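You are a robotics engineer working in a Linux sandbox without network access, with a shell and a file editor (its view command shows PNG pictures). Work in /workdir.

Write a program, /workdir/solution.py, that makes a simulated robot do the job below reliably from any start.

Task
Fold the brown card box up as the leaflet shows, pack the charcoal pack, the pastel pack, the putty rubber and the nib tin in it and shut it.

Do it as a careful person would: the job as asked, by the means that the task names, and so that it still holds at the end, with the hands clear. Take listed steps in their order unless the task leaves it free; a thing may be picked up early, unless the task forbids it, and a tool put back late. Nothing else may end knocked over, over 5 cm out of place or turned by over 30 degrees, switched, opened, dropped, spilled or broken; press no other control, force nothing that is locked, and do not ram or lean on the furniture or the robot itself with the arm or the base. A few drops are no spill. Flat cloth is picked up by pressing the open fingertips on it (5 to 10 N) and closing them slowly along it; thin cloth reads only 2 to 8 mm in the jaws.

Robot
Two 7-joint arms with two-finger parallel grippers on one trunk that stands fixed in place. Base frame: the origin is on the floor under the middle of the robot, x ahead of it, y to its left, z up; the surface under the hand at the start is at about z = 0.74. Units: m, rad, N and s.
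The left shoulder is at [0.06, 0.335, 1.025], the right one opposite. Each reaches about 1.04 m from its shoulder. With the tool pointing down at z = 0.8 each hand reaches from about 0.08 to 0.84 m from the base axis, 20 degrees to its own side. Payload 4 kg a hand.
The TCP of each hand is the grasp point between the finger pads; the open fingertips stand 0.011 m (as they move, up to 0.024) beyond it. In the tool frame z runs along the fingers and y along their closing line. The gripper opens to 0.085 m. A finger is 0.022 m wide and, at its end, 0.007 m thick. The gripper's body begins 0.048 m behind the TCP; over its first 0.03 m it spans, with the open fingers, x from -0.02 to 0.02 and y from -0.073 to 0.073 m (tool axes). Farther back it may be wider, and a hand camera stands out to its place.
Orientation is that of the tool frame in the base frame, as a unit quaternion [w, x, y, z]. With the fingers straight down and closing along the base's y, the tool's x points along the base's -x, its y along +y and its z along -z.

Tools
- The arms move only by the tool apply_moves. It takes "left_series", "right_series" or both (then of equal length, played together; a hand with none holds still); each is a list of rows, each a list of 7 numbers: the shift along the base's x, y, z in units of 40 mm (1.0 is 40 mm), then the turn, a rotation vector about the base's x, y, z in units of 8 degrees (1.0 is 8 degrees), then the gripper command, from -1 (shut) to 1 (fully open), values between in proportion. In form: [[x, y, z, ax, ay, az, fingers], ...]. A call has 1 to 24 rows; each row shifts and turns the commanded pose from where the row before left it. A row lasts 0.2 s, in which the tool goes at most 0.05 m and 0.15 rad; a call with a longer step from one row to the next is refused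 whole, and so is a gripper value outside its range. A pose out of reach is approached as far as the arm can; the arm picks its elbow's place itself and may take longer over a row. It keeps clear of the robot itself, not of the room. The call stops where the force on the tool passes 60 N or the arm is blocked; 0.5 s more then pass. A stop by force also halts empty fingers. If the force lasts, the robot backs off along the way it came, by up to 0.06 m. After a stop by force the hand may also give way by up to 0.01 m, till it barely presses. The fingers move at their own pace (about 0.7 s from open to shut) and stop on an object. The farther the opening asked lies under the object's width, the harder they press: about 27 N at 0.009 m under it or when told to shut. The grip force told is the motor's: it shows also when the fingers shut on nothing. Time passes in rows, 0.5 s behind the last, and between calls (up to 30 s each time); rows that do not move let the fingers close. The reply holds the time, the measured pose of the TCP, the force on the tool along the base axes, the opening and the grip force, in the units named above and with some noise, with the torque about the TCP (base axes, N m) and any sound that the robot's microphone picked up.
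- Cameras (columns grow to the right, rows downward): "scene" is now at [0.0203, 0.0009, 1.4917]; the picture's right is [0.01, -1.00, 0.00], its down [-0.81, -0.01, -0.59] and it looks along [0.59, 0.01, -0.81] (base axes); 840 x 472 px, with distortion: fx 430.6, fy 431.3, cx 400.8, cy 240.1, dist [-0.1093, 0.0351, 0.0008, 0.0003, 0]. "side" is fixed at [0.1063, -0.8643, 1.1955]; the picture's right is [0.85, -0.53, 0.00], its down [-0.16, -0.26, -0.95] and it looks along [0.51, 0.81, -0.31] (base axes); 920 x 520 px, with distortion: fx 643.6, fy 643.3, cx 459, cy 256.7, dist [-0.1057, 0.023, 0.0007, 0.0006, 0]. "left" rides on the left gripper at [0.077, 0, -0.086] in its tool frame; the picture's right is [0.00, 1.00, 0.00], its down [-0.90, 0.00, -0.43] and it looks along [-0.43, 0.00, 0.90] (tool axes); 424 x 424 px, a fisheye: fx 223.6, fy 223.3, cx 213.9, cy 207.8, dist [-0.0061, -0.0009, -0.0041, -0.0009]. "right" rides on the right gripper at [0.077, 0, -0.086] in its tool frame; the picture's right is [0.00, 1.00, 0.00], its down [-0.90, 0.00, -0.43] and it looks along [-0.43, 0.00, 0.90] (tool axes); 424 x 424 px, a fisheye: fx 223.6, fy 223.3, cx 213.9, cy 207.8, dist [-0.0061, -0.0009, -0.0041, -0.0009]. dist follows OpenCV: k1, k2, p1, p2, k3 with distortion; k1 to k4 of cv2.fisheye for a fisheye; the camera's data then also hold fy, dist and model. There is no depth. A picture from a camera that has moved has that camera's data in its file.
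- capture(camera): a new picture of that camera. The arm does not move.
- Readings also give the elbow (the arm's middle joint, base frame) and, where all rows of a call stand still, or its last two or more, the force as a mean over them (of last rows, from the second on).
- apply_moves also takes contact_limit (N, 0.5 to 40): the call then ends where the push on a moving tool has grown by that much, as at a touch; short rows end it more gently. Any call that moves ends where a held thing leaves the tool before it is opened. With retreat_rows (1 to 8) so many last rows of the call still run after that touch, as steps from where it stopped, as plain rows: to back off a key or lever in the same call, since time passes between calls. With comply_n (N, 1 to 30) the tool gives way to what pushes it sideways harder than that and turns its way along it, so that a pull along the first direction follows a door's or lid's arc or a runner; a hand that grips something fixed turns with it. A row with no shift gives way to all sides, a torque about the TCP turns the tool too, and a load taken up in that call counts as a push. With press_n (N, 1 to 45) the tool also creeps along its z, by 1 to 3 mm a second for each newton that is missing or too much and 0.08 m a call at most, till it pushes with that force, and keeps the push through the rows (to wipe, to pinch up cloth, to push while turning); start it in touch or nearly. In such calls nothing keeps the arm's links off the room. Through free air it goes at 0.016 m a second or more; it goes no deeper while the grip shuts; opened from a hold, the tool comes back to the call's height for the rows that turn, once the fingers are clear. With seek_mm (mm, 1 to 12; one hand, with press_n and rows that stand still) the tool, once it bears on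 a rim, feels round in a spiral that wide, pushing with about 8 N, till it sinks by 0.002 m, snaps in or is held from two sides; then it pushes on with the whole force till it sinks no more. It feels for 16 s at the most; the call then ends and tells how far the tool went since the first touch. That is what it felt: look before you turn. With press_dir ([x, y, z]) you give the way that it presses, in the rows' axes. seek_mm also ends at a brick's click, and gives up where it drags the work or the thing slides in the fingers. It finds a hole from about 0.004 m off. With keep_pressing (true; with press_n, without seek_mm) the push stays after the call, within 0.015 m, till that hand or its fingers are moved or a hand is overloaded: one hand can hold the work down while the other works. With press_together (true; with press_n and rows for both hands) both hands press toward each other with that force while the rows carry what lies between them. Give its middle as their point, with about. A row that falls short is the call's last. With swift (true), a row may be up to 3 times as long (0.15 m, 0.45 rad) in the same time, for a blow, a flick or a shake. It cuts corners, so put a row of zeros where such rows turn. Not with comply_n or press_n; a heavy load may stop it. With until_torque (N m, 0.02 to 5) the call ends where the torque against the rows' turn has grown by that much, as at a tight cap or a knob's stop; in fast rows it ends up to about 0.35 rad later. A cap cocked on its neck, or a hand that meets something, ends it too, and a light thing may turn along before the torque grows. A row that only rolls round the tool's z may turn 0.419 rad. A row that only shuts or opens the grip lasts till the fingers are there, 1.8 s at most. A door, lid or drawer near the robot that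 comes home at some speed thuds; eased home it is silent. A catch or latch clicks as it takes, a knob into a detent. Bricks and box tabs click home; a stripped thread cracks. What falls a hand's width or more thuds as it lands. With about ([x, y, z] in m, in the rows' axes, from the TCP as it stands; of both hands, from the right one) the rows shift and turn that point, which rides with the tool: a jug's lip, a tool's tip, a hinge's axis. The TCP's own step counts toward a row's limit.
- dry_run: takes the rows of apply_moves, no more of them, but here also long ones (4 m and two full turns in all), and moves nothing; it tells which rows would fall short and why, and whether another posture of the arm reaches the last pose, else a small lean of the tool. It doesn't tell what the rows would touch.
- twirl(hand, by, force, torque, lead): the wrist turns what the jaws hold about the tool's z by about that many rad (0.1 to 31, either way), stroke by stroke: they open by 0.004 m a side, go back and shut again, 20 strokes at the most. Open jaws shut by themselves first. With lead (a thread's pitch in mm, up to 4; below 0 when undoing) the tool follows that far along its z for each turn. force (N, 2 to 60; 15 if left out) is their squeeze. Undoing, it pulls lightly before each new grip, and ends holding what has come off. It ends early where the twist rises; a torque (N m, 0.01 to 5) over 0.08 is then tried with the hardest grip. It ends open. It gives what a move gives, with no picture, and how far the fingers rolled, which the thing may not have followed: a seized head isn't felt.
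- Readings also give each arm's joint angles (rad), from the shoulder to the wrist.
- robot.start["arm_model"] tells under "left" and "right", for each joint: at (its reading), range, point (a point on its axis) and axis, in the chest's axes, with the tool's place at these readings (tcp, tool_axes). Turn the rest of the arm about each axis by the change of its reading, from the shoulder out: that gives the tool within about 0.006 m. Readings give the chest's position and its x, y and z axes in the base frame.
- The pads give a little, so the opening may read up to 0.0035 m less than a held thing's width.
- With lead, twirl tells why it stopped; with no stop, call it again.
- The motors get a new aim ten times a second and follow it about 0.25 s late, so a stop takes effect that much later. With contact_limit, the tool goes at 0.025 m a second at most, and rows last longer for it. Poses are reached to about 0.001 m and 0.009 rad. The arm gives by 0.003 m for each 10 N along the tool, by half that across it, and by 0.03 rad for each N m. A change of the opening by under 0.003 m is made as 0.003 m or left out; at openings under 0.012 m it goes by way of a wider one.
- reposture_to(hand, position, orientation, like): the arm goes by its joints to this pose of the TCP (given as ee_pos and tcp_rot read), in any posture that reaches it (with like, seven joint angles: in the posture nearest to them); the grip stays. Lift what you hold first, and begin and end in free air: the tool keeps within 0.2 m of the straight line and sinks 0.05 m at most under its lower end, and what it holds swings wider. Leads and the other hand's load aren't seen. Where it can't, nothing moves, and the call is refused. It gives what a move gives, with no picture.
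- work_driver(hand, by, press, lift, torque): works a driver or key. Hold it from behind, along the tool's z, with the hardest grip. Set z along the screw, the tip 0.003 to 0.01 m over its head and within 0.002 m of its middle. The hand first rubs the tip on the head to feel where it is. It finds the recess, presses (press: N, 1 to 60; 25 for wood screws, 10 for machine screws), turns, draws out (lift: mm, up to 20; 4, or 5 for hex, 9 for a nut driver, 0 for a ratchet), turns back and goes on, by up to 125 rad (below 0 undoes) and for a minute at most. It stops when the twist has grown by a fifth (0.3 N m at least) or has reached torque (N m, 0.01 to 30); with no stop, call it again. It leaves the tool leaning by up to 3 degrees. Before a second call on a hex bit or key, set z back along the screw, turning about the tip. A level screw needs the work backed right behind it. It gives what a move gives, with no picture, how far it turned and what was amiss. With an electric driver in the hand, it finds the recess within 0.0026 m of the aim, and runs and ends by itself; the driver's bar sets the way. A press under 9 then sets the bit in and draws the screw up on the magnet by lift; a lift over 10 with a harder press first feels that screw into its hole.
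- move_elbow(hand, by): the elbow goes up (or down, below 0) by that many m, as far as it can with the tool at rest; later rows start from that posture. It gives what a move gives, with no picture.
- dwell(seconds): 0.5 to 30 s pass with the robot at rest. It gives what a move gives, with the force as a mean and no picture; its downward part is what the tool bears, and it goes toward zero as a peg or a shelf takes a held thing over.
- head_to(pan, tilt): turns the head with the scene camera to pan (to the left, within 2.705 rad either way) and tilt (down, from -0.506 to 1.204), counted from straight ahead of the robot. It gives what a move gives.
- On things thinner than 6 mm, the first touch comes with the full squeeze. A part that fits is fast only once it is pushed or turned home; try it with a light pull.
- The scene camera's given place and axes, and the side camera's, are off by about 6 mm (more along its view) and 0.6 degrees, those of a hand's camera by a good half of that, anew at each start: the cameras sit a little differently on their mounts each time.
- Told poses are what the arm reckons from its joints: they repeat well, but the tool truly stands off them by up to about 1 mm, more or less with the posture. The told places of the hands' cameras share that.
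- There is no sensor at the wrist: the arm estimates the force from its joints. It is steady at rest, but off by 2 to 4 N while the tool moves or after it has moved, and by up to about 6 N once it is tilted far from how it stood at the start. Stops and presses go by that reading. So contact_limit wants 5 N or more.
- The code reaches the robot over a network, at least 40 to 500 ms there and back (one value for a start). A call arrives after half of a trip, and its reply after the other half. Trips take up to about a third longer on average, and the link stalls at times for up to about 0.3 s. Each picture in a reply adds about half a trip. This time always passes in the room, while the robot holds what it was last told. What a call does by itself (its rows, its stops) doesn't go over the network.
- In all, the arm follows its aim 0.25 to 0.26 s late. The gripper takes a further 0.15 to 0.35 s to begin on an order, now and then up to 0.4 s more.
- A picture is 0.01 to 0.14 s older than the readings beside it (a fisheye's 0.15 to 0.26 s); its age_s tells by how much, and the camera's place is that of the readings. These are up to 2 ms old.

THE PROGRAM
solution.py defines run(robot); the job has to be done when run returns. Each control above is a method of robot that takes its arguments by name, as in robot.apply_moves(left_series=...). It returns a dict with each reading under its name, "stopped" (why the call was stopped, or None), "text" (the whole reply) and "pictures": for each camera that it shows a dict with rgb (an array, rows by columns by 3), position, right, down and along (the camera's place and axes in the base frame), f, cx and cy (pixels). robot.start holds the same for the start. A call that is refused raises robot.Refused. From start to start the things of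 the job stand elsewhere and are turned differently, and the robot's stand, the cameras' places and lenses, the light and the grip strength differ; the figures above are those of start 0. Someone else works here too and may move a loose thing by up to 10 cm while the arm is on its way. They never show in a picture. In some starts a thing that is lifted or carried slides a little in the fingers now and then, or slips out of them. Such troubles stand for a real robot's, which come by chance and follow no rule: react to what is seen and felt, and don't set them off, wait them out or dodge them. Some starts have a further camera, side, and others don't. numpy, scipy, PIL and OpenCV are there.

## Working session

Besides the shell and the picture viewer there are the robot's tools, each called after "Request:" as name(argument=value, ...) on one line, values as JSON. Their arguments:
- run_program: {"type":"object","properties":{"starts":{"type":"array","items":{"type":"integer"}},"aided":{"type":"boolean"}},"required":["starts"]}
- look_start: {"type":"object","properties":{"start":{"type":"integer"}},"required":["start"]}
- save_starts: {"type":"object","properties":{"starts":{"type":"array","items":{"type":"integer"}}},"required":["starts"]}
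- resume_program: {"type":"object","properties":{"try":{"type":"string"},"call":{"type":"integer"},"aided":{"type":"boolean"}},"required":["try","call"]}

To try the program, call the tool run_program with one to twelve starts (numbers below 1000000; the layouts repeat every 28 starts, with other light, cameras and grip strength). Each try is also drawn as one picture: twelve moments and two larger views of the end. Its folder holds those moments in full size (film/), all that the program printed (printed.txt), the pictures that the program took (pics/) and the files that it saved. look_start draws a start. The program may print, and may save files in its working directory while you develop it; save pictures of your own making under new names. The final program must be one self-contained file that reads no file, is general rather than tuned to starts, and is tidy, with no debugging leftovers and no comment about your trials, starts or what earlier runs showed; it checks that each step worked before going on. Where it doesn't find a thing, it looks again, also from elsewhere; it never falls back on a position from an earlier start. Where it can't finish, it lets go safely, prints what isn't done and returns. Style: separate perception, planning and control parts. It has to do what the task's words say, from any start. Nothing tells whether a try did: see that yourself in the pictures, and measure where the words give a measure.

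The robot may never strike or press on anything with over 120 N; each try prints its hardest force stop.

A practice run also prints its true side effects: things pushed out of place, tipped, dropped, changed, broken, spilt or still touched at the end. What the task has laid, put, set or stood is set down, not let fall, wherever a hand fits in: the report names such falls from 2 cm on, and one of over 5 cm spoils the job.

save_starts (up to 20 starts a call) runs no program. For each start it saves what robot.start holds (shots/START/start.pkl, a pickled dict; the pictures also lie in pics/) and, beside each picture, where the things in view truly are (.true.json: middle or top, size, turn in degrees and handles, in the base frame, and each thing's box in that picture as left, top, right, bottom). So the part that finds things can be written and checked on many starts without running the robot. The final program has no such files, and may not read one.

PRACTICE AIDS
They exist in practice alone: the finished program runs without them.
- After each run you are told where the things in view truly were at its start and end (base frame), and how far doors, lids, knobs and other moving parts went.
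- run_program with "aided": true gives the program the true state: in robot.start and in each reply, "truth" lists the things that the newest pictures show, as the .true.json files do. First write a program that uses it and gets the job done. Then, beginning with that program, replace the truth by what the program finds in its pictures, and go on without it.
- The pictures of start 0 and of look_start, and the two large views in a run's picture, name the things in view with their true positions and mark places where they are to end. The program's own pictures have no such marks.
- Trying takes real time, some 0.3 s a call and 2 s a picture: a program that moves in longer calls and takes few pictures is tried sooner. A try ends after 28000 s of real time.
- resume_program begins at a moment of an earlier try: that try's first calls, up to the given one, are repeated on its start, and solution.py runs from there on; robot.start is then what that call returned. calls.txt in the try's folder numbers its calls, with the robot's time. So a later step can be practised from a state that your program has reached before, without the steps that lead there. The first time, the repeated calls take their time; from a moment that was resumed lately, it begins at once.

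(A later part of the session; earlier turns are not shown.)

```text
truly, at the end (base frame, m): brown card box middle [0.454, 0.239, 0.742], turned -100.0 degrees; charcoal pack middle [0.406, -0.234, 0.757], turned -171.0 degrees; brown card box inside top [0.456, 0.239, 0.743], turned -100.0 degrees; pastel pack middle [0.4, -0.164, 0.757], turned -174.0 degrees; putty rubber middle [0.393, -0.094, 0.756], turned -176.0 degrees; nib tin middle [0.387, -0.025, 0.757], turned -175.0 degrees; brown card box left front ear middle [0.395, 0.313, 0.766], turned to 94.4 degrees (shut 90.0, open 0.0); brown card box left side middle [0.47, 0.33, 0.765], turned to 87.2 degrees (shut 90.0, open 0.0); brown card box left back ear middle [0.536, 0.292, 0.766], turned to 93.2 degrees (shut 90.0, open 0.0); brown card box front wall middle [0.355, 0.256, 0.741], turned to 0.0 degrees (shut 90.0, open 0.0); brown card box wall top middle [0.329, 0.26, 0.742], turned to 0.0 degrees (shut 90.0, open 0.0); brown card box inner wall middle [0.303, 0.264, 0.742], turned to 0.0 degrees (shut 90.0, open 0.0); goods board middle [0.396, -0.126, 0.744], turned -175.0 degrees; brown card box right front ear middle [0.337, 0.159, 0.765], turned to -10.5 degrees (shut 90.0, open 0.0); brown card box back wall middle [0.553, 0.222, 0.742], turned to -0.0 degrees (shut 90.0, open 0.0); brown card box right side middle [0.439, 0.147, 0.765], turned to 85.6 degrees (shut 90.0, open 0.0)
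truly, parts that move: brown card box left side turns from 90 (shut) to 0 (open) degrees: 0 at the start, 0 to 146.6 on the way, 87.2 at the end; brown card box left front ear turns from 90 (shut) to 0 (open) degrees: -0 at the start, -27.9 to 158.6 on the way, 94.4 at the end; brown card box front wall turns from 90 (shut) to 0 (open) degrees: -0 at the start, -0 to -0 on the way, 0 at the end; brown card box wall top turns from 90 (shut) to 0 (open) degrees: -0 at the start, -0 to -0 on the way, 0 at the end; brown card box left back ear turns from 90 (shut) to 0 (open) degrees: 0 at the start, -27.9 to 157.3 on the way, 93.2 at the end; brown card box inner wall turns from 90 (shut) to 0 (open) degrees: 0 at the start, 0 to 0 on the way, 0 at the end; brown card box back wall turns from 90 (shut) to 0 (open) degrees: -0 at the start, -0.2 to 0.1 on the way, -0 at the end; brown card box right side turns from 90 (shut) to 0 (open) degrees: 0 at the start, 0 to 145.2 on the way, 85.6 at the end
Stopped: reposture_to was refused: it found no way there; nothing moved. Not done: fold the ears in, lock the front wall, fold the back wall, fold the lid's flap and wings, pack the goods, shut the lid.

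start 167: the program ran to its end; ended at 1266 s after 495 calls; force stops 0; side effects: none; picture: runs/057_start167/film.png
truly, at the start (base frame, m): brown card box middle [0.528, 0.18, 0.741], turned -13.0 degrees; charcoal pack middle [0.443, -0.073, 0.757], turned 36.0 degrees; brown card box inside top [0.529, 0.181, 0.743], turned -13.0 degrees; pastel pack middle [0.481, -0.132, 0.757], turned 34.0 degrees; putty rubber middle [0.519, -0.19, 0.756], turned 32.0 degrees; nib tin middle [0.557, -0.249, 0.757], turned 33.0 degrees; brown card box front wall middle [0.505, 0.082, 0.741], turned to -0.0 degrees (shut 90.0, open 0.0); brown card box left side middle [0.416, 0.206, 0.741], turned to 0.0 degrees (shut 90.0, open 0.0); brown card box back wall middle [0.551, 0.277, 0.741], turned to -0.0 degrees (shut 90.0, open 0.0); brown card box wall top middle [0.499, 0.056, 0.741], turned to -0.0 degrees (shut 90.0, open 0.0); brown card box right side middle [0.64, 0.153, 0.741], turned to 0.0 degrees (shut 90.0, open 0.0); brown card box left front ear middle [0.393, 0.106, 0.741], turned to -0.0 degrees (shut 90.0, open 0.0); brown card box inner wall middle [0.493, 0.03, 0.741], turned to 0.0 degrees (shut 90.0, open 0.0); brown card box left back ear middle [0.439, 0.303, 0.741], turned to 0.0 degrees (shut 90.0, open 0.0); brown card box right front ear middle [0.617, 0.054, 0.741], turned to -0.0 degrees (shut 90.0, open 0.0); brown card box right back ear middle [0.663, 0.251, 0.741], turned to 0.0 degrees (shut 90.0, open 0.0)
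truly, at the end (base frame, m): brown card box middle [0.471, 0.127, 0.741], turned -1.0 degrees; charcoal pack middle [0.466, 0.129, 0.752], turned 90.0 degrees; brown card box inside top [0.471, 0.128, 0.743], turned -1.0 degrees; pastel pack middle [0.42, 0.131, 0.752], turned 89.0 degrees; putty rubber middle [0.518, 0.104, 0.751], turned 91.0 degrees; nib tin middle [0.52, 0.156, 0.752], turned 3.0 degrees; brown card box left back ear middle [0.406, 0.201, 0.765], turned to 89.5 degrees (shut 90.0, open 0.0); brown card box back wall middle [0.471, 0.204, 0.765], turned to 87.5 degrees (shut 90.0, open 0.0); goods board middle [0.502, -0.164, 0.744], turned 33.0 degrees; brown card box right back ear middle [0.537, 0.199, 0.765], turned to 89.6 degrees (shut 90.0, open 0.0); brown card box lid middle [0.471, 0.134, 0.785], turned to 95.1 degrees (shut 90.0, open 0.0); brown card box left lid wing middle [0.385, 0.132, 0.767], turned to 94.7 degrees (shut 90.0, open 0.0); brown card box left side middle [0.379, 0.127, 0.765], turned to 89.7 degrees (shut 90.0, open 0.0); brown card box right lid wing middle [0.557, 0.131, 0.767], turned to 93.8 degrees (shut 90.0, open 0.0); brown card box right side middle [0.562, 0.126, 0.765], turned to 89.7 degrees (shut 90.0, open 0.0); brown card box wall top middle [0.47, 0.053, 0.789], turned to 77.4 degrees (shut 90.0, open 0.0)
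truly, parts that move: brown card box front wall turns from 90 (shut) to 0 (open) degrees: -0 at the start, -0 to 90.8 on the way, 89.5 at the end; brown card box left side turns from 90 (shut) to 0 (open) degrees: 0 at the start, 0 to 143.3 on the way, 89.7 at the end; brown card box back wall turns from 90 (shut) to 0 (open) degrees: -0 at the start, -0.9 to 90.6 on the way, 87.5 at the end; brown card box wall top turns from 90 (shut) to 0 (open) degrees: -0 at the start, -0 to 81.5 on the way, 77.4 at the end; brown card box right side turns from 90 (shut) to 0 (open) degrees: 0 at the start, 0 to 145.2 on the way, 89.7 at the end; brown card box left front ear turns from 90 (shut) to 0 (open) degrees: -0 at the start, -20.1 to 158.6 on the way, 89.6 at the end; brown card box inner wall turns from 90 (shut) to 0 (open) degrees: 0 at the start, 0 to 126.1 on the way, 101.5 at the end; brown card box left back ear turns from 90 (shut) to 0 (open) degrees: 0 at the start, -20.1 to 158 on the way, 89.5 at the end
The box is folded, packed and shut.

start 168: the program ran to its end; ended at 1302 s after 507 calls; force stops 0; side effects: none; picture: runs/057_start168/film.png
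truly, at the start (base frame, m): brown card box middle [0.567, 0.183, 0.741], turned 38.0 degrees; charcoal pack middle [0.645, -0.137, 0.757], turned -78.0 degrees; brown card box inside top [0.566, 0.184, 0.743], turned 38.0 degrees; pastel pack middle [0.576, -0.148, 0.757], turned -80.0 degrees; putty rubber middle [0.506, -0.158, 0.756], turned -82.0 degrees; nib tin middle [0.437, -0.169, 0.757], turned -81.0 degrees; goods board middle [0.538, -0.153, 0.744], turned -81.0 degrees; brown card box left side middle [0.476, 0.112, 0.741], turned to 0.0 degrees (shut 90.0, open 0.0); brown card box left back ear middle [0.415, 0.19, 0.741], turned to 0.0 degrees (shut 90.0, open 0.0); brown card box left front ear middle [0.54, 0.031, 0.741], turned to -0.0 degrees (shut 90.0, open 0.0); brown card box back wall middle [0.505, 0.262, 0.741], turned to -0.0 degrees (shut 90.0, open 0.0); box leaflet middle [0.862, -0.276, 0.873], turned -85.0 degrees; brown card box left lid wing middle [0.362, 0.274, 0.741], turned to 0.0 degrees (shut 90.0, open 0.0); brown card box front wall middle [0.629, 0.104, 0.741], turned to -0.0 degrees (shut 90.0, open 0.0); brown card box wall top middle [0.645, 0.083, 0.741], turned to -0.0 degrees (shut 90.0, open 0.0); brown card box inner wall middle [0.662, 0.062, 0.741], turned to 0.0 degrees (shut 90.0, open 0.0)
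truly, at the end (base frame, m): brown card box middle [0.491, 0.099, 0.741], turned -11.0 degrees; charcoal pack middle [0.488, 0.104, 0.752], turned -99.0 degrees; brown card box inside top [0.492, 0.101, 0.743], turned -11.0 degrees; pastel pack middle [0.443, 0.114, 0.752], turned -101.0 degrees; putty rubber middle [0.536, 0.071, 0.751], turned -101.0 degrees; nib tin middle [0.547, 0.12, 0.752], turned -122.0 degrees; brown card box left back ear middle [0.441, 0.183, 0.765], turned to 89.5 degrees (shut 90.0, open 0.0); brown card box back wall middle [0.506, 0.175, 0.765], turned to 87.5 degrees (shut 90.0, open 0.0); goods board middle [0.538, -0.153, 0.744], turned -81.0 degrees; brown card box left lid wing middle [0.408, 0.12, 0.767], turned to 93.4 degrees (shut 90.0, open 0.0); brown card box left side middle [0.401, 0.116, 0.765], turned to 89.7 degrees (shut 90.0, open 0.0); brown card box right back ear middle [0.569, 0.159, 0.765], turned to 89.6 degrees (shut 90.0, open 0.0); brown card box lid middle [0.493, 0.106, 0.785], turned to 95.1 degrees (shut 90.0, open 0.0); brown card box wall top middle [0.478, 0.027, 0.789], turned to 78.7 degrees (shut 90.0, open 0.0); brown card box right lid wing middle [0.577, 0.088, 0.767], turned to 94.3 degrees (shut 90.0, open 0.0); yellow t-shirt middle [0.582, 0.734, 0.775], its own corners (two of the hem, then the upper outer ends) [[0.556, 0.794, 0.741], [0.604, 0.743, 0.741], [0.57, 0.631, 0.742], [0.542, 0.71, 0.741]], the middle of its top edge [0.561, 0.719, 0.817], 17% lying open
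truly, parts that move: brown card box left side turns from 90 (shut) to 0 (open) degrees: 0 at the start, 0 to 143.6 on the way, 89.7 at the end; brown card box left back ear turns from 90 (shut) to 0 (open) degrees: 0 at the start, -21 to 157.1 on the way, 89.5 at the end; brown card box left front ear turns from 90 (shut) to 0 (open) degrees: -0 at the start, -21.1 to 160.6 on the way, 89.6 at the end; brown card box back wall turns from 90 (shut) to 0 (open) degrees: -0 at the start, -1.3 to 90.9 on the way, 87.5 at the end; brown card box left lid wing turns from 90 (shut) to 0 (open) degrees: 0 at the start, 0 to 158.4 on the way, 93.4 at the end; brown card box front wall turns from 90 (shut) to 0 (open) degrees: -0 at the start, -0 to 90.8 on the way, 89.5 at the end; brown card box wall top turns from 90 (shut) to 0 (open) degrees: -0 at the start, -0 to 82.9 on the way, 78.7 at the end; brown card box inner wall turns from 90 (shut) to 0 (open) degrees: 0 at the start, 0 to 126.8 on the way, 100.2 at the end
Trying to pack the pastel pack: the fingers did not get down beside it.
The box is folded, packed and shut.

start 169: the program ran to its end; ended at 1308 s after 495 calls; force stops 0; side effects: none; picture: runs/057_start169/film.png
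truly, at the start (base frame, m): brown card box middle [0.502, 0.274, 0.741], turned -40.0 degrees; charcoal pack middle [0.595, -0.031, 0.757], turned -51.0 degrees; brown card box inside top [0.503, 0.275, 0.743], turned -40.0 degrees; pastel pack middle [0.538, -0.072, 0.757], turned -53.0 degrees; putty rubber middle [0.481, -0.113, 0.756], turned -55.0 degrees; nib tin middle [0.424, -0.154, 0.757], turned -54.0 degrees; goods board middle [0.507, -0.094, 0.744], turned -54.0 degrees; brown card box back wall middle [0.566, 0.351, 0.741], turned to -0.0 degrees (shut 90.0, open 0.0); brown card box left back ear middle [0.477, 0.424, 0.741], turned to 0.0 degrees (shut 90.0, open 0.0); brown card box lid middle [0.627, 0.424, 0.741], turned to 0.0 degrees (shut 90.0, open 0.0); box leaflet middle [0.779, -0.226, 0.873], turned -91.0 degrees; brown card box left lid wing middle [0.548, 0.493, 0.741], turned to 0.0 degrees (shut 90.0, open 0.0); brown card box left side middle [0.413, 0.348, 0.741], turned to 0.0 degrees (shut 90.0, open 0.0); brown card box right back ear middle [0.654, 0.276, 0.741], turned to 0.0 degrees (shut 90.0, open 0.0); brown card box right lid wing middle [0.709, 0.358, 0.741], turned to 0.0 degrees (shut 90.0, open 0.0); brown card box right side middle [0.59, 0.2, 0.741], turned to 0.0 degrees (shut 90.0, open 0.0)
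truly, at the end (base frame, m): brown card box middle [0.46, 0.148, 0.741], turned -11.0 degrees; charcoal pack middle [0.458, 0.151, 0.752], turned -101.0 degrees; brown card box inside top [0.461, 0.149, 0.743], turned -11.0 degrees; pastel pack middle [0.413, 0.161, 0.752], turned -101.0 degrees; putty rubber middle [0.504, 0.115, 0.751], turned -101.0 degrees; nib tin middle [0.514, 0.167, 0.752], turned -94.0 degrees; brown card box left back ear middle [0.41, 0.232, 0.765], turned to 89.4 degrees (shut 90.0, open 0.0); brown card box back wall middle [0.475, 0.224, 0.765], turned to 87.5 degrees (shut 90.0, open 0.0); brown card box left lid wing middle [0.377, 0.169, 0.767], turned to 94.7 degrees (shut 90.0, open 0.0); brown card box right back ear middle [0.538, 0.208, 0.765], turned to 89.5 degrees (shut 90.0, open 0.0); brown card box lid middle [0.462, 0.155, 0.785], turned to 95.1 degrees (shut 90.0, open 0.0); brown card box left side middle [0.37, 0.165, 0.765], turned to 89.7 degrees (shut 90.0, open 0.0); goods board middle [0.507, -0.094, 0.744], turned -54.0 degrees; brown card box right lid wing middle [0.547, 0.136, 0.767], turned to 90.9 degrees (shut 90.0, open 0.0); brown card box right side middle [0.55, 0.13, 0.765], turned to 89.7 degrees (shut 90.0, open 0.0); brown card box wall top middle [0.447, 0.075, 0.789], turned to 84.7 degrees (shut 90.0, open 0.0)
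truly, parts that move: brown card box back wall turns from 90 (shut) to 0 (open) degrees: -0 at the start, -0.9 to 90.5 on the way, 87.5 at the end; brown card box left back ear turns from 90 (shut) to 0 (open) degrees: 0 at the start, -27.9 to 157.5 on the way, 89.4 at the end; brown card box lid turns from 90 (shut) to 0 (open) degrees: 0 at the start, -1 to 95.2 on the way, 95.1 at the end; brown card box left lid wing turns from 90 (shut) to 0 (open) degrees: 0 at the start, 0 to 161.3 on the way, 94.7 at the end; brown card box left side turns from 90 (shut) to 0 (open) degrees: 0 at the start, 0 to 146.5 on the way, 89.7 at the end; brown card box right back ear turns from 90 (shut) to 0 (open) degrees: 0 at the start, -26.6 to 159.6 on the way, 89.5 at the end; brown card box right lid wing turns from 90 (shut) to 0 (open) degrees: 0 at the start, 0 to 154.4 on the way, 90.9 at the end; brown card box right side turns from 90 (shut) to 0 (open) degrees: 0 at the start, 0 to 145.7 on the way, 89.7 at the end
The box is folded, packed and shut.

start 170: the program ran to its end; ended at 1378 s after 504 calls; force stops 0; side effects: none; picture: runs/057_start170/film.png
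truly, at the start (base frame, m): brown card box middle [0.474, 0.068, 0.741], turned -56.0 degrees; charcoal pack middle [0.443, -0.382, 0.757], turned 137.0 degrees; brown card box inside top [0.476, 0.068, 0.743], turned -56.0 degrees; pastel pack middle [0.493, -0.334, 0.757], turned 135.0 degrees; putty rubber middle [0.544, -0.285, 0.756], turned 133.0 degrees; nib tin middle [0.595, -0.237, 0.757], turned 134.0 degrees; brown card box back wall middle [0.557, 0.124, 0.741], turned to -0.0 degrees (shut 90.0, open 0.0); brown card box right back ear middle [0.622, 0.029, 0.741], turned to 0.0 degrees (shut 90.0, open 0.0); brown card box right side middle [0.539, -0.028, 0.741], turned to 0.0 degrees (shut 90.0, open 0.0); goods board middle [0.521, -0.307, 0.744], turned 134.0 degrees; brown card box lid middle [0.636, 0.177, 0.741], turned to 0.0 degrees (shut 90.0, open 0.0); brown card box left back ear middle [0.492, 0.219, 0.741], turned to 0.0 degrees (shut 90.0, open 0.0); brown card box left side middle [0.41, 0.163, 0.741], turned to 0.0 degrees (shut 90.0, open 0.0); brown card box right lid wing middle [0.697, 0.092, 0.741], turned to 0.0 degrees (shut 90.0, open 0.0); brown card box front wall middle [0.392, 0.011, 0.741], turned to -0.0 degrees (shut 90.0, open 0.0); brown card box right front ear middle [0.454, -0.085, 0.741], turned to -0.0 degrees (shut 90.0, open 0.0)
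truly, at the end (base frame, m): brown card box middle [0.5, 0.086, 0.741], turned -10.0 degrees; charcoal pack middle [0.502, 0.088, 0.752], turned 82.0 degrees; brown card box inside top [0.5, 0.087, 0.743], turned -10.0 degrees; pastel pack middle [0.452, 0.097, 0.752], turned 80.0 degrees; putty rubber middle [0.544, 0.057, 0.751], turned 80.0 degrees; nib tin middle [0.554, 0.105, 0.752], turned 94.0 degrees; goods board middle [0.521, -0.307, 0.744], turned 134.0 degrees; brown card box left back ear middle [0.449, 0.169, 0.765], turned to 89.6 degrees (shut 90.0, open 0.0); brown card box back wall middle [0.514, 0.162, 0.765], turned to 87.5 degrees (shut 90.0, open 0.0); yellow t-shirt middle [0.632, 0.584, 0.775], its own corners (two of the hem, then the upper outer ends) [[0.606, 0.644, 0.741], [0.654, 0.594, 0.741], [0.62, 0.481, 0.742], [0.592, 0.56, 0.741]], the middle of its top edge [0.611, 0.569, 0.817], 17% lying open; brown card box left lid wing middle [0.416, 0.105, 0.767], turned to 93.6 degrees (shut 90.0, open 0.0); brown card box left side middle [0.41, 0.101, 0.765], turned to 89.7 degrees (shut 90.0, open 0.0); brown card box right back ear middle [0.577, 0.147, 0.765], turned to 89.6 degrees (shut 90.0, open 0.0); brown card box lid middle [0.501, 0.093, 0.785], turned to 95.1 degrees (shut 90.0, open 0.0); brown card box wall top middle [0.487, 0.013, 0.789], turned to 75.8 degrees (shut 90.0, open 0.0); brown card box front wall middle [0.487, 0.01, 0.765], turned to 89.6 degrees (shut 90.0, open 0.0)
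truly, parts that move: brown card box back wall turns from 90 (shut) to 0 (open) degrees: -0 at the start, -1.1 to 90.6 on the way, 87.5 at the end; brown card box right back ear turns from 90 (shut) to 0 (open) degrees: 0 at the start, -27.2 to 158.4 on the way, 89.6 at the end; brown card box right side turns from 90 (shut) to 0 (open) degrees: 0 at the start, 0 to 145.9 on the way, 89.7 at the end; brown card box lid turns from 90 (shut) to 0 (open) degrees: 0 at the start, -0.6 to 95.2 on the way, 95.1 at the end; brown card box left back ear turns from 90 (shut) to 0 (open) degrees: 0 at the start, -27.9 to 157.7 on the way, 89.6 at the end; brown card box left side turns from 90 (shut) to 0 (open) degrees: 0 at the start, 0 to 146.6 on the way, 89.7 at the end; brown card box right lid wing turns from 90 (shut) to 0 (open) degrees: 0 at the start, 0 to 157.5 on the way, 93 at the end; brown card box front wall turns from 90 (shut) to 0 (open) degrees: -0 at the start, -0 to 90.7 on the way, 89.6 at the end
Trying to pack the nib tin: the fingers did not get down beside it.
The box is folded, packed and shut.

start 171: the program ran to its end; ended at 1279 s after 493 calls; force stops 0; side effects: none; picture: runs/057_start171/film.png
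truly, at the start (base frame, m): brown card box middle [0.46, 0.129, 0.741], turned -73.0 degrees; charcoal pack middle [0.461, -0.291, 0.757], turned -138.0 degrees; brown card box inside top [0.462, 0.13, 0.743], turned -73.0 degrees; pastel pack middle [0.418, -0.236, 0.757], turned -140.0 degrees; putty rubber middle [0.374, -0.181, 0.756], turned -143.0 degrees; nib tin middle [0.331, -0.126, 0.757], turned -142.0 degrees; brown card box back wall middle [0.556, 0.159, 0.741], turned to -0.0 degrees (shut 90.0, open 0.0); brown card box left back ear middle [0.521, 0.268, 0.741], turned to 0.0 degrees (shut 90.0, open 0.0); brown card box left side middle [0.426, 0.239, 0.741], turned to 0.0 degrees (shut 90.0, open 0.0); brown card box lid middle [0.647, 0.187, 0.741], turned to 0.0 degrees (shut 90.0, open 0.0); brown card box right back ear middle [0.589, 0.049, 0.741], turned to 0.0 degrees (shut 90.0, open 0.0); brown card box right side middle [0.494, 0.019, 0.741], turned to 0.0 degrees (shut 90.0, open 0.0); brown card box left lid wing middle [0.619, 0.288, 0.741], turned to 0.0 degrees (shut 90.0, open 0.0); brown card box front wall middle [0.364, 0.1, 0.741], turned to -0.0 degrees (shut 90.0, open 0.0); goods board middle [0.394, -0.206, 0.744], turned -142.0 degrees; brown card box right lid wing middle [0.68, 0.087, 0.741], turned to 0.0 degrees (shut 90.0, open 0.0)
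truly, at the end (base frame, m): brown card box middle [0.403, 0.169, 0.741], turned 0.0 degrees; charcoal pack middle [0.396, 0.174, 0.752], turned -88.0 degrees; brown card box inside top [0.403, 0.171, 0.743], turned 0.0 degrees; pastel pack middle [0.352, 0.173, 0.752], turned -91.0 degrees; putty rubber middle [0.452, 0.145, 0.751], turned -90.0 degrees; nib tin middle [0.452, 0.201, 0.752], turned -172.0 degrees; brown card box back wall middle [0.404, 0.247, 0.765], turned to 87.5 degrees (shut 90.0, open 0.0); goods board middle [0.394, -0.206, 0.744], turned -142.0 degrees; brown card box left back ear middle [0.338, 0.243, 0.765], turned to 89.6 degrees (shut 90.0, open 0.0); brown card box right back ear middle [0.469, 0.242, 0.765], turned to 89.7 degrees (shut 90.0, open 0.0); brown card box lid middle [0.403, 0.176, 0.785], turned to 95.1 degrees (shut 90.0, open 0.0); brown card box left lid wing middle [0.317, 0.175, 0.767], turned to 94.0 degrees (shut 90.0, open 0.0); brown card box right lid wing middle [0.489, 0.173, 0.767], turned to 94.0 degrees (shut 90.0, open 0.0); brown card box left side middle [0.311, 0.17, 0.765], turned to 89.7 degrees (shut 90.0, open 0.0); brown card box right side middle [0.495, 0.168, 0.765], turned to 89.7 degrees (shut 90.0, open 0.0); brown card box wall top middle [0.402, 0.096, 0.789], turned to 77.8 degrees (shut 90.0, open 0.0)
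truly, parts that move: brown card box back wall turns from 90 (shut) to 0 (open) degrees: -0 at the start, -1.2 to 90.6 on the way, 87.5 at the end; brown card box left back ear turns from 90 (shut) to 0 (open) degrees: 0 at the start, -33.9 to 158.2 on the way, 89.6 at the end; brown card box left side turns from 90 (shut) to 0 (open) degrees: 0 at the start, 0 to 148.1 on the way, 89.7 at the end; brown card box lid turns from 90 (shut) to 0 (open) degrees: 0 at the start, -0.8 to 95.1 on the way, 95.1 at the end; brown card box right back ear turns from 90 (shut) to 0 (open) degrees: 0 at the start, -26.2 to 157.9 on the way, 89.7 at the end; brown card box right side turns from 90 (shut) to 0 (open) degrees: 0 at the start, 0 to 145.5 on the way, 89.7 at the end; brown card box left lid wing turns from 90 (shut) to 0 (open) degrees: 0 at the start, 0 to 159.6 on the way, 94 at the end; brown card box front wall turns from 90 (shut) to 0 (open) degrees: -0 at the start, -0 to 90.7 on the way, 89.5 at the end
The box is folded, packed and shut.

start 241: the program ran to its end; ended at 1501 s after 536 calls; force stops 0; side effects: none; picture: runs/057_start241/film.png
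truly, at the start (base frame, m): brown card box middle [0.559, 0.111, 0.741], turned -41.0 degrees; charcoal pack middle [0.538, -0.341, 0.757], turned -140.0 degrees; brown card box inside top [0.56, 0.113, 0.743], turned -41.0 degrees; pastel pack middle [0.496, -0.285, 0.757], turned -142.0 degrees; putty rubber middle [0.455, -0.228, 0.756], turned -145.0 degrees; nib tin middle [0.413, -0.172, 0.757], turned -144.0 degrees; brown card box front wall middle [0.494, 0.035, 0.741], turned to -0.0 degrees (shut 90.0, open 0.0); brown card box wall top middle [0.476, 0.015, 0.741], turned to -0.0 degrees (shut 90.0, open 0.0); brown card box left side middle [0.472, 0.186, 0.741], turned to 0.0 degrees (shut 90.0, open 0.0); brown card box inner wall middle [0.459, -0.005, 0.741], turned to 0.0 degrees (shut 90.0, open 0.0); brown card box right side middle [0.646, 0.036, 0.741], turned to 0.0 degrees (shut 90.0, open 0.0); brown card box left front ear middle [0.405, 0.109, 0.741], turned to -0.0 degrees (shut 90.0, open 0.0); brown card box back wall middle [0.624, 0.187, 0.741], turned to -0.0 degrees (shut 90.0, open 0.0); brown card box right front ear middle [0.58, -0.041, 0.741], turned to -0.0 degrees (shut 90.0, open 0.0); goods board middle [0.474, -0.254, 0.744], turned -144.0 degrees; brown card box left back ear middle [0.537, 0.262, 0.741], turned to 0.0 degrees (shut 90.0, open 0.0)
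truly, at the end (base frame, m): brown card box middle [0.495, 0.096, 0.741], turned 0.0 degrees; charcoal pack middle [0.489, 0.098, 0.752], turned -90.0 degrees; brown card box inside top [0.495, 0.098, 0.743], turned 0.0 degrees; pastel pack middle [0.445, 0.098, 0.752], turned -90.0 degrees; putty rubber middle [0.542, 0.072, 0.751], turned -90.0 degrees; nib tin middle [0.544, 0.122, 0.752], turned -172.0 degrees; goods board middle [0.474, -0.254, 0.744], turned -144.0 degrees; brown card box left back ear middle [0.43, 0.169, 0.765], turned to 90.5 degrees (shut 90.0, open 0.0); brown card box back wall middle [0.495, 0.173, 0.765], turned to 87.6 degrees (shut 90.0, open 0.0); brown card box right back ear middle [0.56, 0.169, 0.765], turned to 90.9 degrees (shut 90.0, open 0.0); brown card box lid middle [0.495, 0.103, 0.785], turned to 95.0 degrees (shut 90.0, open 0.0); brown card box left lid wing middle [0.41, 0.1, 0.767], turned to 97.4 degrees (shut 90.0, open 0.0); brown card box left side middle [0.404, 0.096, 0.765], turned to 89.7 degrees (shut 90.0, open 0.0); yellow t-shirt middle [0.632, 0.634, 0.775], its own corners (two of the hem, then the upper outer ends) [[0.607, 0.694, 0.741], [0.654, 0.643, 0.741], [0.62, 0.53, 0.742], [0.592, 0.61, 0.741]], the middle of its top edge [0.611, 0.618, 0.817], 17% lying open; brown card box right lid wing middle [0.581, 0.101, 0.767], turned to 92.9 degrees (shut 90.0, open 0.0); brown card box wall top middle [0.495, 0.022, 0.789], turned to 79.3 degrees (shut 90.0, open 0.0)
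truly, parts that move: brown card box front wall turns from 90 (shut) to 0 (open) degrees: -0 at the start, -0 to 90.7 on the way, 89.5 at the end; brown card box wall top turns from 90 (shut) to 0 (open) degrees: -0 at the start, -0 to 83.2 on the way, 79.3 at the end; brown card box left side turns from 90 (shut) to 0 (open) degrees: 0 at the start, 0 to 145.9 on the way, 89.7 at the end; brown card box inner wall turns from 90 (shut) to 0 (open) degrees: 0 at the start, 0 to 127.8 on the way, 99.7 at the end; brown card box right side turns from 90 (shut) to 0 (open) degrees: 0 at the start, 0 to 145.9 on the way, 89.7 at the end; brown card box left front ear turns from 90 (shut) to 0 (open) degrees: -0 at the start, -27.4 to 159 on the way, 89.6 at the end; brown card box back wall turns from 90 (shut) to 0 (open) degrees: -0 at the start, -1 to 90.6 on the way, 87.6 at the end; brown card box right front ear turns from 90 (shut) to 0 (open) degrees: -0 at the start, -27.3 to 159.2 on the way, 89.6 at the end
Trying to pack the pastel pack: the fingers did not get down beside it.
The box is folded, packed and shut.
```

```bash
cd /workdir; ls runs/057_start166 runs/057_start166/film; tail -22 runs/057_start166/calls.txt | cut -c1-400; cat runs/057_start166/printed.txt
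```

```text
runs/057_start166:
calls.txt
film
film.png
pics
printed.txt
solution.py

runs/057_start166/film:
00_0s.png
01_25s.png
02_56s.png
03_76s.png
04_97s.png
05_121s.png
06_156s.png
07_188s.png
08_227s.png
09_264s.png
10_326s.png
11_365s.png
110 301.0 s apply_moves
111 304.1 s apply_moves
112 305.8 s apply_moves
113 314.5 s dwell
114 317.9 s apply_moves
115 319.7 s apply_moves
116 321.6 s apply_moves
117 325.5 s apply_moves
118 328.0 s apply_moves
119 330.1 s apply_moves
120 332.4 s apply_moves
121 334.9 s apply_moves
122 337.4 s apply_moves
123 346.1 s dwell
124 349.3 s apply_moves
125 351.0 s apply_moves
126 352.5 s apply_moves
127 355.2 s apply_moves
128 357.2 s apply_moves
129 359.9 s apply_moves
130 364.8 s apply_moves
131 365.0 s capture
Stopped: reposture_to was refused: it found no way there; nothing moved. Not done: fold the ears in, lock the front wall, fold the back wall, fold the lid's flap and wings, pack the goods, shut the lid.
```

```bash
cd /workdir; cat src/4_control.py
```

```text
# ---------------------------------------------------------------------------
# Control
# ---------------------------------------------------------------------------

PARKING = {"left": np.array([400.0, 410, 250]), "right": np.array([390.0, -340, 250])}


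class Arms:
    """Plays routines on the two arms and keeps track of their commanded poses."""

    def __init__(self, robot):
        self.robot = robot
        self.reading = dict(robot.start)
        self.kinematics = {hand: Kinematics(robot.start, hand) for hand in HANDS}
        self.rest = {hand: self.kinematics[hand].posture([Aim(PARKING[hand], turning((0, 180, 0)), 0)])[0]
                     for hand in HANDS}
        self.aim = {hand: self.measured(hand) for hand in HANDS}
        self.parked = set()
        self.pressing = set()
        self.heard = ""

    def measured(self, hand):
        rot = Rotation.from_quat(np.roll(self.reading[f"{hand}_tcp_rot"], -1)).as_matrix()
        return Aim(np.array(self.reading[f"{hand}_ee_pos"]) * 1000 - TABLE, rot,
                   min(self.reading[f"{hand}_width"] * 1000, FULL_WIDTH))

    def force(self, hand):
        return np.array(self.reading[f"{hand}_contact_force"])

    def call(self, control, **arguments):
        try:
            reply = getattr(self.robot, control)(**arguments)
        except self.robot.Refused as refusal:
            raise Trouble(f"{control} was refused: {refusal}") from refusal
        self.reading.update(reply)
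        self.heard += str(reply.get("heard") or "")
        if reply.get("stopped"):
            for hand in HANDS:
                self.resync(hand)
        return reply

    def resync(self, hand):
        self.aim[hand] = self.measured(hand)._replace(width=self.aim[hand].width)

    def rows_toward(self, targets, step):
        """Rows that take the hands to their targets together."""
        legs = {}
        for hand, target in targets.items():
            now = self.aim[hand]
            legs[hand] = (target.pos - now.pos, Rotation.from_matrix(target.rot @ now.rot.T).as_rotvec(),
                          target.width - now.width)
        count = max(max(np.linalg.norm(shift) / step, np.linalg.norm(turn) / min(0.13, 0.005 * step + 0.02),
                        abs(opening) / 10) for shift, turn, opening in legs.values())
        count = max(1, int(np.ceil(count - 1e-6)))
        return {hand: [[*(shift / count / 40), *(np.degrees(turn) / count / 8),
                        (self.aim[hand].width + opening * row / count) / FULL_WIDTH * 2 - 1]
                       for row in range(1, count + 1)]
                for hand, (shift, turn, opening) in legs.items()}

    def move(self, ways, step=45, still=0, holding=False, **options):
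        """Take the hands through their aims.

        The robot also stops where open fingers come off card; unless `holding`, the move then goes on.
        """
        rows, waypoint = {hand: [] for hand in ways}, []
        for index, targets in enumerate(zip(*ways.values())):
            for hand, leg in self.rows_toward(dict(zip(ways, targets)), step).items():
                rows[hand] += leg
            waypoint += [index] * len(leg)
            self.aim.update(zip(ways, targets))
        for hand in ways:
            rows[hand] += [[0] * 6 + rows[hand][-1][6:]] * still
        waypoint += waypoint[-1:] * still
        self.parked -= set(ways)
        self.pressing -= set(ways)
        for first in range(0, len(waypoint), 24):
            series = {f"{hand}_series": np.array(rows[hand][first:first + 24], float).round(6).tolist()
                      for hand in ways}
            stopped = self.call("apply_moves", **series, **options)["stopped"]
            if not stopped:
                continue
            if "held thing" in stopped and holding:
                raise Slip
            if "held thing" not in stopped or options:
                raise Trouble(stopped)
            row = int("".join(filter(str.isdigit, stopped.split("row")[1].split()[0])))
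            done = waypoint[min(first + row, len(waypoint)) - 1]
            return self.move({hand: aims[done:] for hand, aims in ways.items()}, step, still)

    def press(self, hand, force):
        self.move({hand: [self.aim[hand]]}, still=4, press_n=force, press_dir=[0, 0, -1],
                  keep_pressing=True, comply_n=2)
        self.resync(hand)
        self.pressing.add(hand)
        if self.force(hand)[2] < force / 2:
            raise Trouble(f"the {hand} hand found nothing to press on")

    def feel(self, hand, target, holding=False):
        """Go slowly toward the target until the hand touches something; the height of the fingertips there."""
        try:
            self.move({hand: [target]}, step=2.5, holding=holding, contact_limit=7)
        except Slip:
            raise
        except Trouble:
            pos, rot, width = self.measured(hand)
            return (pos + rot[:, 2] * finger_length(width))[2]
        raise Trouble(f"the {hand} hand felt nothing under it")

    def holds(self, hand):
        return self.measured(hand).width > self.aim[hand].width + 1.5

    def parking_aim(self, hand, roll, width):
        joints = np.r_[self.rest[hand][:6], roll]
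        return Aim(PARKING[hand], self.kinematics[hand].forward(joints)[1], width), joints

    def overhead(self, hand, target):
        """The target raised to the parking height, or as high as the arm reaches there."""
        wrist = target.pos - target.rot[:, 2] * WRIST_BEHIND_TCP - SHOULDER[hand]
        room = np.sqrt(max((REACH[1] - 15) ** 2 - wrist[:2] @ wrist[:2], 0)) - wrist[2]
        return target.moved(UP * max(0, min(room, PARKING[hand][2] - 30 - target.pos[2])))

    def park(self, *hands):
        """Take the hands straight up and then out of the way."""
        for hand in hands:
            if hand not in self.parked:
                roll = self.reading[f"{hand}_joint angles"][6]
                parking, _ = self.parking_aim(hand, np.clip(roll, -2.6, 2.6), self.aim[hand].width)
                self.move({hand: [self.overhead(hand, self.aim[hand]), parking]})
                self.parked.add(hand)

    def fly(self, hand, aims):
        """Go by the parking place to the first aim, in a posture that suits all of them."""
        self.park(hand)
        posture, _ = self.kinematics[hand].posture(aims)
        parking, joints = self.parking_aim(hand, posture[6], self.aim[hand].width)
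        goal = dict(hand=hand, position=((parking.pos + TABLE) / 1000).tolist(), like=joints.tolist(),
                    orientation=np.roll(Rotation.from_matrix(parking.rot).as_quat(), 1).tolist())
        if all(self.call("reposture_to", **goal)["stopped"] for _ in range(3)):
            raise Trouble(f"the {hand} arm could not change its posture")
        self.aim[hand] = parking
        self.move({hand: [self.overhead(hand, aims[0]), aims[0]]}, still=1)

    def check(self, hand, limit):
        """The hand must have arrived, without being pushed harder than the limit."""
        force = np.linalg.norm(self.force(hand))
        miss = np.linalg.norm(self.measured(hand).pos - self.aim[hand].pos)
        if force > limit or miss > 6 + force:
            self.move({hand: [self.measured(hand)._replace(width=self.aim[hand].width)]})
            raise Trouble(f"the {hand} hand is {miss:.0f} mm off its aim and feels {force:.0f} N")

    def check_grip(self, hand, thickest, opening):
        """The jaws must have met something of the right size; else they go back to that opening."""
        if not self.holds(hand) or self.measured(hand).width > thickest:
            self.move({hand: [self.aim[hand]._replace(width=opening)]}, still=2)
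            raise Trouble(f"the {hand} hand closed and missed it")

    def play(self, stroke, later=()):
        """Play a stroke given in the table frame; a flight picks a posture that suits the later ones."""
        hand = next(iter(stroke.ways))
        opening = self.aim[hand].width
        if stroke.press:
            return self.press(hand, stroke.press)
        if stroke.fly:
            self.fly(hand, aims_of([stroke, *later], hand))
            if any(self.force(holder)[2] < 6 for holder in self.pressing):
                raise Trouble("the box is no longer held down")
        elif stroke.guard:
            self.move(stroke.ways, step=5, contact_limit=stroke.limit - 5)
        else:
            self.move(stroke.ways, stroke.step, stroke.still, stroke.holds)
        for hand in stroke.ways:
            self.check(hand, stroke.limit)
        if stroke.grips:
            self.check_grip(hand, stroke.grips, opening)
        if stroke.holds and not self.holds(hand):
            raise Slip
        if stroke.pause:
            self.call("dwell", seconds=stroke.pause)

    def balls(self, camera):
        """Balls that cover what this camera may see of the robot."""
        balls = [finger_balls(self.measured(hand)) if hand == camera else
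                 arm_balls(hand, self.measured(hand), np.array(self.reading[f"{hand}_elbow"]) * 1000 - TABLE)
                 for hand in HANDS]
        return np.vstack(balls) + (0, 0, 0, 5)

    def let_go(self):
        """Open what is pinched and park, the pressing hand last."""
        for hand in sorted(HANDS, key=lambda hand: hand in self.pressing) * 2:
            try:
                if hand not in self.parked and self.holds(hand):
                    width = min(self.measured(hand).width + 50, FULL_WIDTH)
                    self.move({hand: [self.aim[hand]._replace(width=width)]}, still=2)
                self.park(hand)
            except Trouble as trouble:
                print(f"Taking the {hand} hand away: {trouble}.")


class Eyes:
    """Takes the pictures and keeps the cameras' corrections."""

    def __init__(self, arms):
        self.arms = arms
        self.mounts = {camera: np.zeros(6) for camera in ("scene", *HANDS)}
        self.greys = {}
        self.front = -np.inf

    def picture(self, camera):
        shot = self.arms.call("capture", camera=camera)["pictures"][camera]
        picture = Picture(camera, shot, self.arms.balls(camera), self.mounts[camera], self.front)
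        if camera not in self.greys:
            self.greys[camera] = table_colour(picture)
        picture.balance(self.greys[camera])
        return picture

    def view(self, hand, spot, camera=180):
        """A picture from a hand camera above the spot."""
        self.arms.park(OTHER[hand])
        self.arms.fly(hand, [viewing(hand, spot, camera)])
        picture = self.picture(hand)
        self.arms.park(hand)
        return picture

    def overview(self):
        self.arms.park(*HANDS)
        return self.picture("scene")

    def survey(self):
        """Find the flat blank, and calibrate all cameras on it."""
        self.arms.park(*HANDS)
        self.arms.call("head_to", pan=0.15, tilt=0.95)
        for _ in range(3):
            first = self.overview()
            box = search_box(first, Box(Place(500, 200, 0), FLAT))
            middle = box.place.to_table((0, 50, 0))
            pictures = [first] + [self.view(hand, middle, camera) for hand in HANDS
                                  for camera in (180, 90 * SIGN[hand], 0)]
            pictures.append(self.overview())
            box = fit_place(pictures, box, calibrate=True, reaches=(14, 10, 6, 4, 3, 2, 2))
            if borne_out(pictures, box, 0.1):
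                self.mounts = {picture.camera: picture.mount for picture in pictures}
                site = Site(pictures[-1], box)
                self.front = site.front
                return box, site
        raise Trouble("the flat box was not found")

    def look(self, box, hinges):
        """Find the box anew with the hands out of the way, and measure these hinges."""
        for hand in HANDS:
            scene = self.overview()
            faces = box.faces()
            middle = np.mean([faces[PANELS[name].parent].mean(0) for name in hinges or ["back wall"]], 0)
            pictures = [scene, self.view(hand, box.place.to_table(middle))]
            box = fit_box(pictures, box, hinges)
            if borne_out(pictures, box):
                return box, Site(scene, box)
            hinges = list(FLAT)
        raise Trouble("the box is no longer recognised")

    def glance(self, hand, box):
        """The box as seen from a hand that hovers over it; it has to be about where it was."""
        pictures = [self.picture("scene"), self.picture(hand)]
        seen = likeliest(pictures, [box, *(fit_place(pictures, guess) for guess in stances(box))])
        if apart(seen.place, box.place) > 15 or not borne_out(pictures, seen):
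            raise Trouble("the box is not where it was")
        return seen

    def examine(self, good, site, spot):
        """The best match of a good near the spot, seen from the head and from four sides."""
        views = (("right", (0, -170), 180), ("right", (0, 0), 180), ("right", (120, 0), 0), ("left", (0, 170), 180))
        pictures = [self.view(hand, spot + shift, camera) for hand, shift, camera in views]
        return fit_good([self.overview(), *pictures], site, good, spot)

    def find(self, good, site, last, upset):
        """How a good lies, or None. If it is `upset` or not plain to see, it is searched for from its `last` spot."""
        score, place = search_good(self.overview(), site, good, (500, 0), 480, 2.5)
        if score > 0.65 and not upset:
            return good.flat_at(place)
        first = [place[:2]] if last is None else [last, place[:2]]
        others = sorted(product((340, 520, 700), (-360, -180, 0, 180)), key=lambda spot: dist(spot, first[0]))
        matches = []
        for spot in first + others:
            matches.append(self.examine(good, site, np.array(spot)))
            if matches[-1][0] > 0.8:
                break
        score, lie = max(matches, key=lambda match: match[0])
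        return lie if score > 0.7 else None

    def below_hand(self, goods, site, middle):
        """The places of those of the goods that the hovering right hand sees."""
        picture = self.picture("right")
        matches = {good: search_good(picture, site, good, middle, 150, 1.25) for good in goods}
        return {good: place for good, (score, place) in matches.items() if score > 0.5}
```

View /workdir/runs/057_start166/film.png

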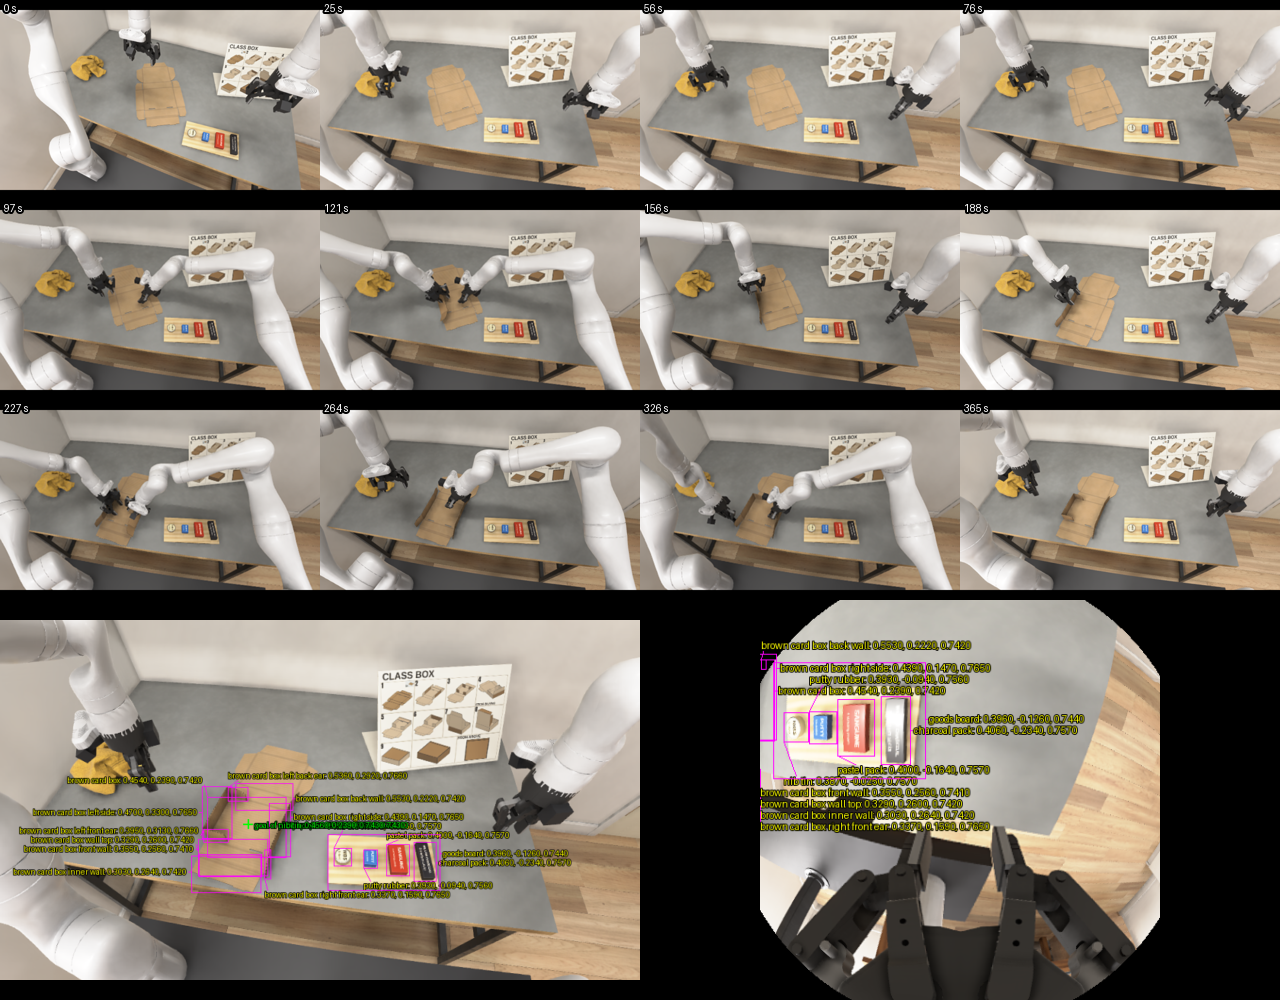

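```bash
cd /workdir; cat build.py; sed -n 1,200p src/3_planning.py | grep -n "class Kinematics" ; grep -n "class Kinematics" -A95 src/*.py | cut -d- -f3- | head -130; sed -n 95,112p runs/057_start166/calls.txt
```

```text
"""python3 build.py [dev|lib] [from=RUN:step] [last=step] [real] [extra.py]"""
import sys,glob
args=sys.argv[1:]; opt=dict(a.split('=') for a in args if '=' in a)
parts=[open(f).read().rstrip('\n')+'\n' for f in sorted(glob.glob('/workdir/src/[0-9]_*.py'))]
if 'dev' in args:
    parts.append(open('/workdir/src/dev.py').read())
    if 'from' in opt:
        run,step=opt['from'].split(':'); raw=open(glob.glob(f'/workdir/runs/{run}*/state_{step}.pkl')[0],'rb').read()
        import pickle; print('call',pickle.loads(raw)['call'])
        parts.append(f'DEV.update(first="{step}",state="{raw.hex()}")\n')
    if 'last' in opt: parts.append(f'DEV.update(last="{opt["last"]}")\n')
    if 'real' in args: parts.append('DEV.update(truth=False)\n')
parts+=[open(f).read() for f in args if f.endswith('.py')]
open('/workdir/lib.py' if 'lib' in args else '/workdir/solution.py','w').write('\n\n'.join(parts))
src/3_planning.py:461:class Kinematics:
    """One arm's joints, to choose postures that keep the elbow out and the joints free."""

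    def __init__(self, start, hand):
        model = start["arm_model"][hand]
        chest = np.array(start["chest axes"]).T
        origin = np.array(start["chest position"]) * 1000 - TABLE
        self.outward = -SIGN[hand]
        self.zero = np.array(model["at"])
        self.low, self.high = np.array(model["range"]).T
        self.low[5] = -0.4  # The wrist stays bent the way it is when parked.
        self.points = np.array(model["point"]) @ chest.T * 1000 + origin
        self.axes = unit(np.array(model["axis"]) @ chest.T)
        self.tcp = chest @ model["tcp"] * 1000 + origin
        self.tool = Rotation.from_matrix(chest @ np.array(model["tool_axes"]).T).as_matrix()

    def forward(self, joints):
        """The TCP's position and rotation, and the elbow's position."""
        turns = Rotation.from_rotvec(self.axes * (joints - self.zero)[:, None]).as_matrix()
        rot, shift, links = np.eye(3), np.zeros(3), []
        for turn, point in zip(turns, self.points):
            links.append(rot @ point + shift)
            shift = shift + rot @ (point - turn @ point)
            rot = rot @ turn
        return rot @ self.tcp + shift, rot @ self.tool, links[3]

    def solve(self, target, seed):
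        def misfit(joints):
            pos, rot, elbow = self.forward(joints)
            room = np.minimum(joints - self.low, self.high - joints)
            return np.r_[(pos - target.pos) * 0.03, (rot - target.rot).ravel() * 6,
                         (elbow[1] * self.outward - 470) * 0.001, np.maximum(0.45 - room, 0)]

        result = least_squares(misfit, seed, bounds=(self.low + 0.02, self.high - 0.02),
                               max_nfev=25, ftol=1e-3)
        return result.x, result.cost

    def posture(self, aims):
        """The joints at the first aim from which all are best followed, and the worst misfit."""
        picks = np.unique(np.linspace(0, len(aims) - 1, 7).astype(int))
        options = []
        for roll in (2.1, 0.0, -2.1):
            first, worst = self.solve(aims[0], np.array([-0.4, 0.8, -1.1, 1.5, 0.7, 1.3, roll]))
            if any(abs(first[6] - other[6]) < 0.5 for other, _ in options):
                continue
            joints = first
            for index in picks[1:]:
                joints, cost = self.solve(aims[index], joints)
                worst = max(worst, cost)
            options.append((first, worst))
        return min(options, key=lambda option: option[1])


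def hand_balls(aims):
    """Balls (x, y, z, radius) that cover the hand and wrist at each of the aims."""
    balls = []
    for pos, rot, width in aims:
        tip = finger_length(width)
        local = [(0, sign * (width / 2 + out), tip - back, radius) for sign in (-1, 1)
                 for out, back, radius in ((0, 9, 10), (4, 28, 12), (14, 50, 19))]
        local += [(0, 42, -65, 27), (0, -42, -65, 27), (0, 0, -95, 42), (77, 0, -90, 28),
                  (42, 0, -160, 42), (0, 0, -150, 45), (0, 0, -230, 48), (0, 0, -WRIST_BEHIND_TCP, 60)]
        local = np.array(local, float)
        balls.append(np.column_stack([local[:, :3] @ rot.T + pos, local[:, 3]]))
    return np.array(balls)


def finger_balls(tool):
    return hand_balls([tool])[0, :6]


def arm_balls(hand, tool, elbow):
    """The same for a whole arm."""
    balls = hand_balls([tool])[0]
    joints = (balls[-1], np.r_[elbow, 70], np.r_[SHOULDER[hand], 75])
    return np.vstack([balls, np.linspace(*joints[:2], 7), np.linspace(*joints[1:], 7)])


def gap_between(first, second):
    first, second = first.reshape(-1, 1, 4), second.reshape(1, -1, 4)
    return (np.linalg.norm(first[..., :3] - second[..., :3], axis=2) - first[..., 3] - second[..., 3]).min()


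class Work:
    """The room that a routine on the box takes, to be judged at any place on the table."""

    def __init__(self, box, routine):
        self.rim = box.rim_points()
        self.floor = box.faces()["floor"]
        self.balls = {hand: hand_balls(aims_of(routine, hand)) for hand in HANDS
                      if aims_of(routine, hand)}

    def margin(self, site, place):
        """The least room to spare in reach, toward the robot and on the table."""
        margins = [site.clearance(place.to_table(self.rim)).min(),
                   place.to_table(self.floor)[:, 0].min() - site.front + 20]
95 249.6 s capture
96 251.8 s apply_moves
97 260.1 s reposture_to
98 263.9 s apply_moves
99 264.1 s capture
100 264.4 s capture
101 269.4 s apply_moves
102 271.1 s apply_moves
103 285.9 s reposture_to
104 289.2 s apply_moves
105 289.4 s capture
106 289.7 s capture
107 293.6 s apply_moves
108 296.8 s apply_moves
109 298.9 s apply_moves
110 301.0 s apply_moves
111 304.1 s apply_moves
112 305.8 s apply_moves
```

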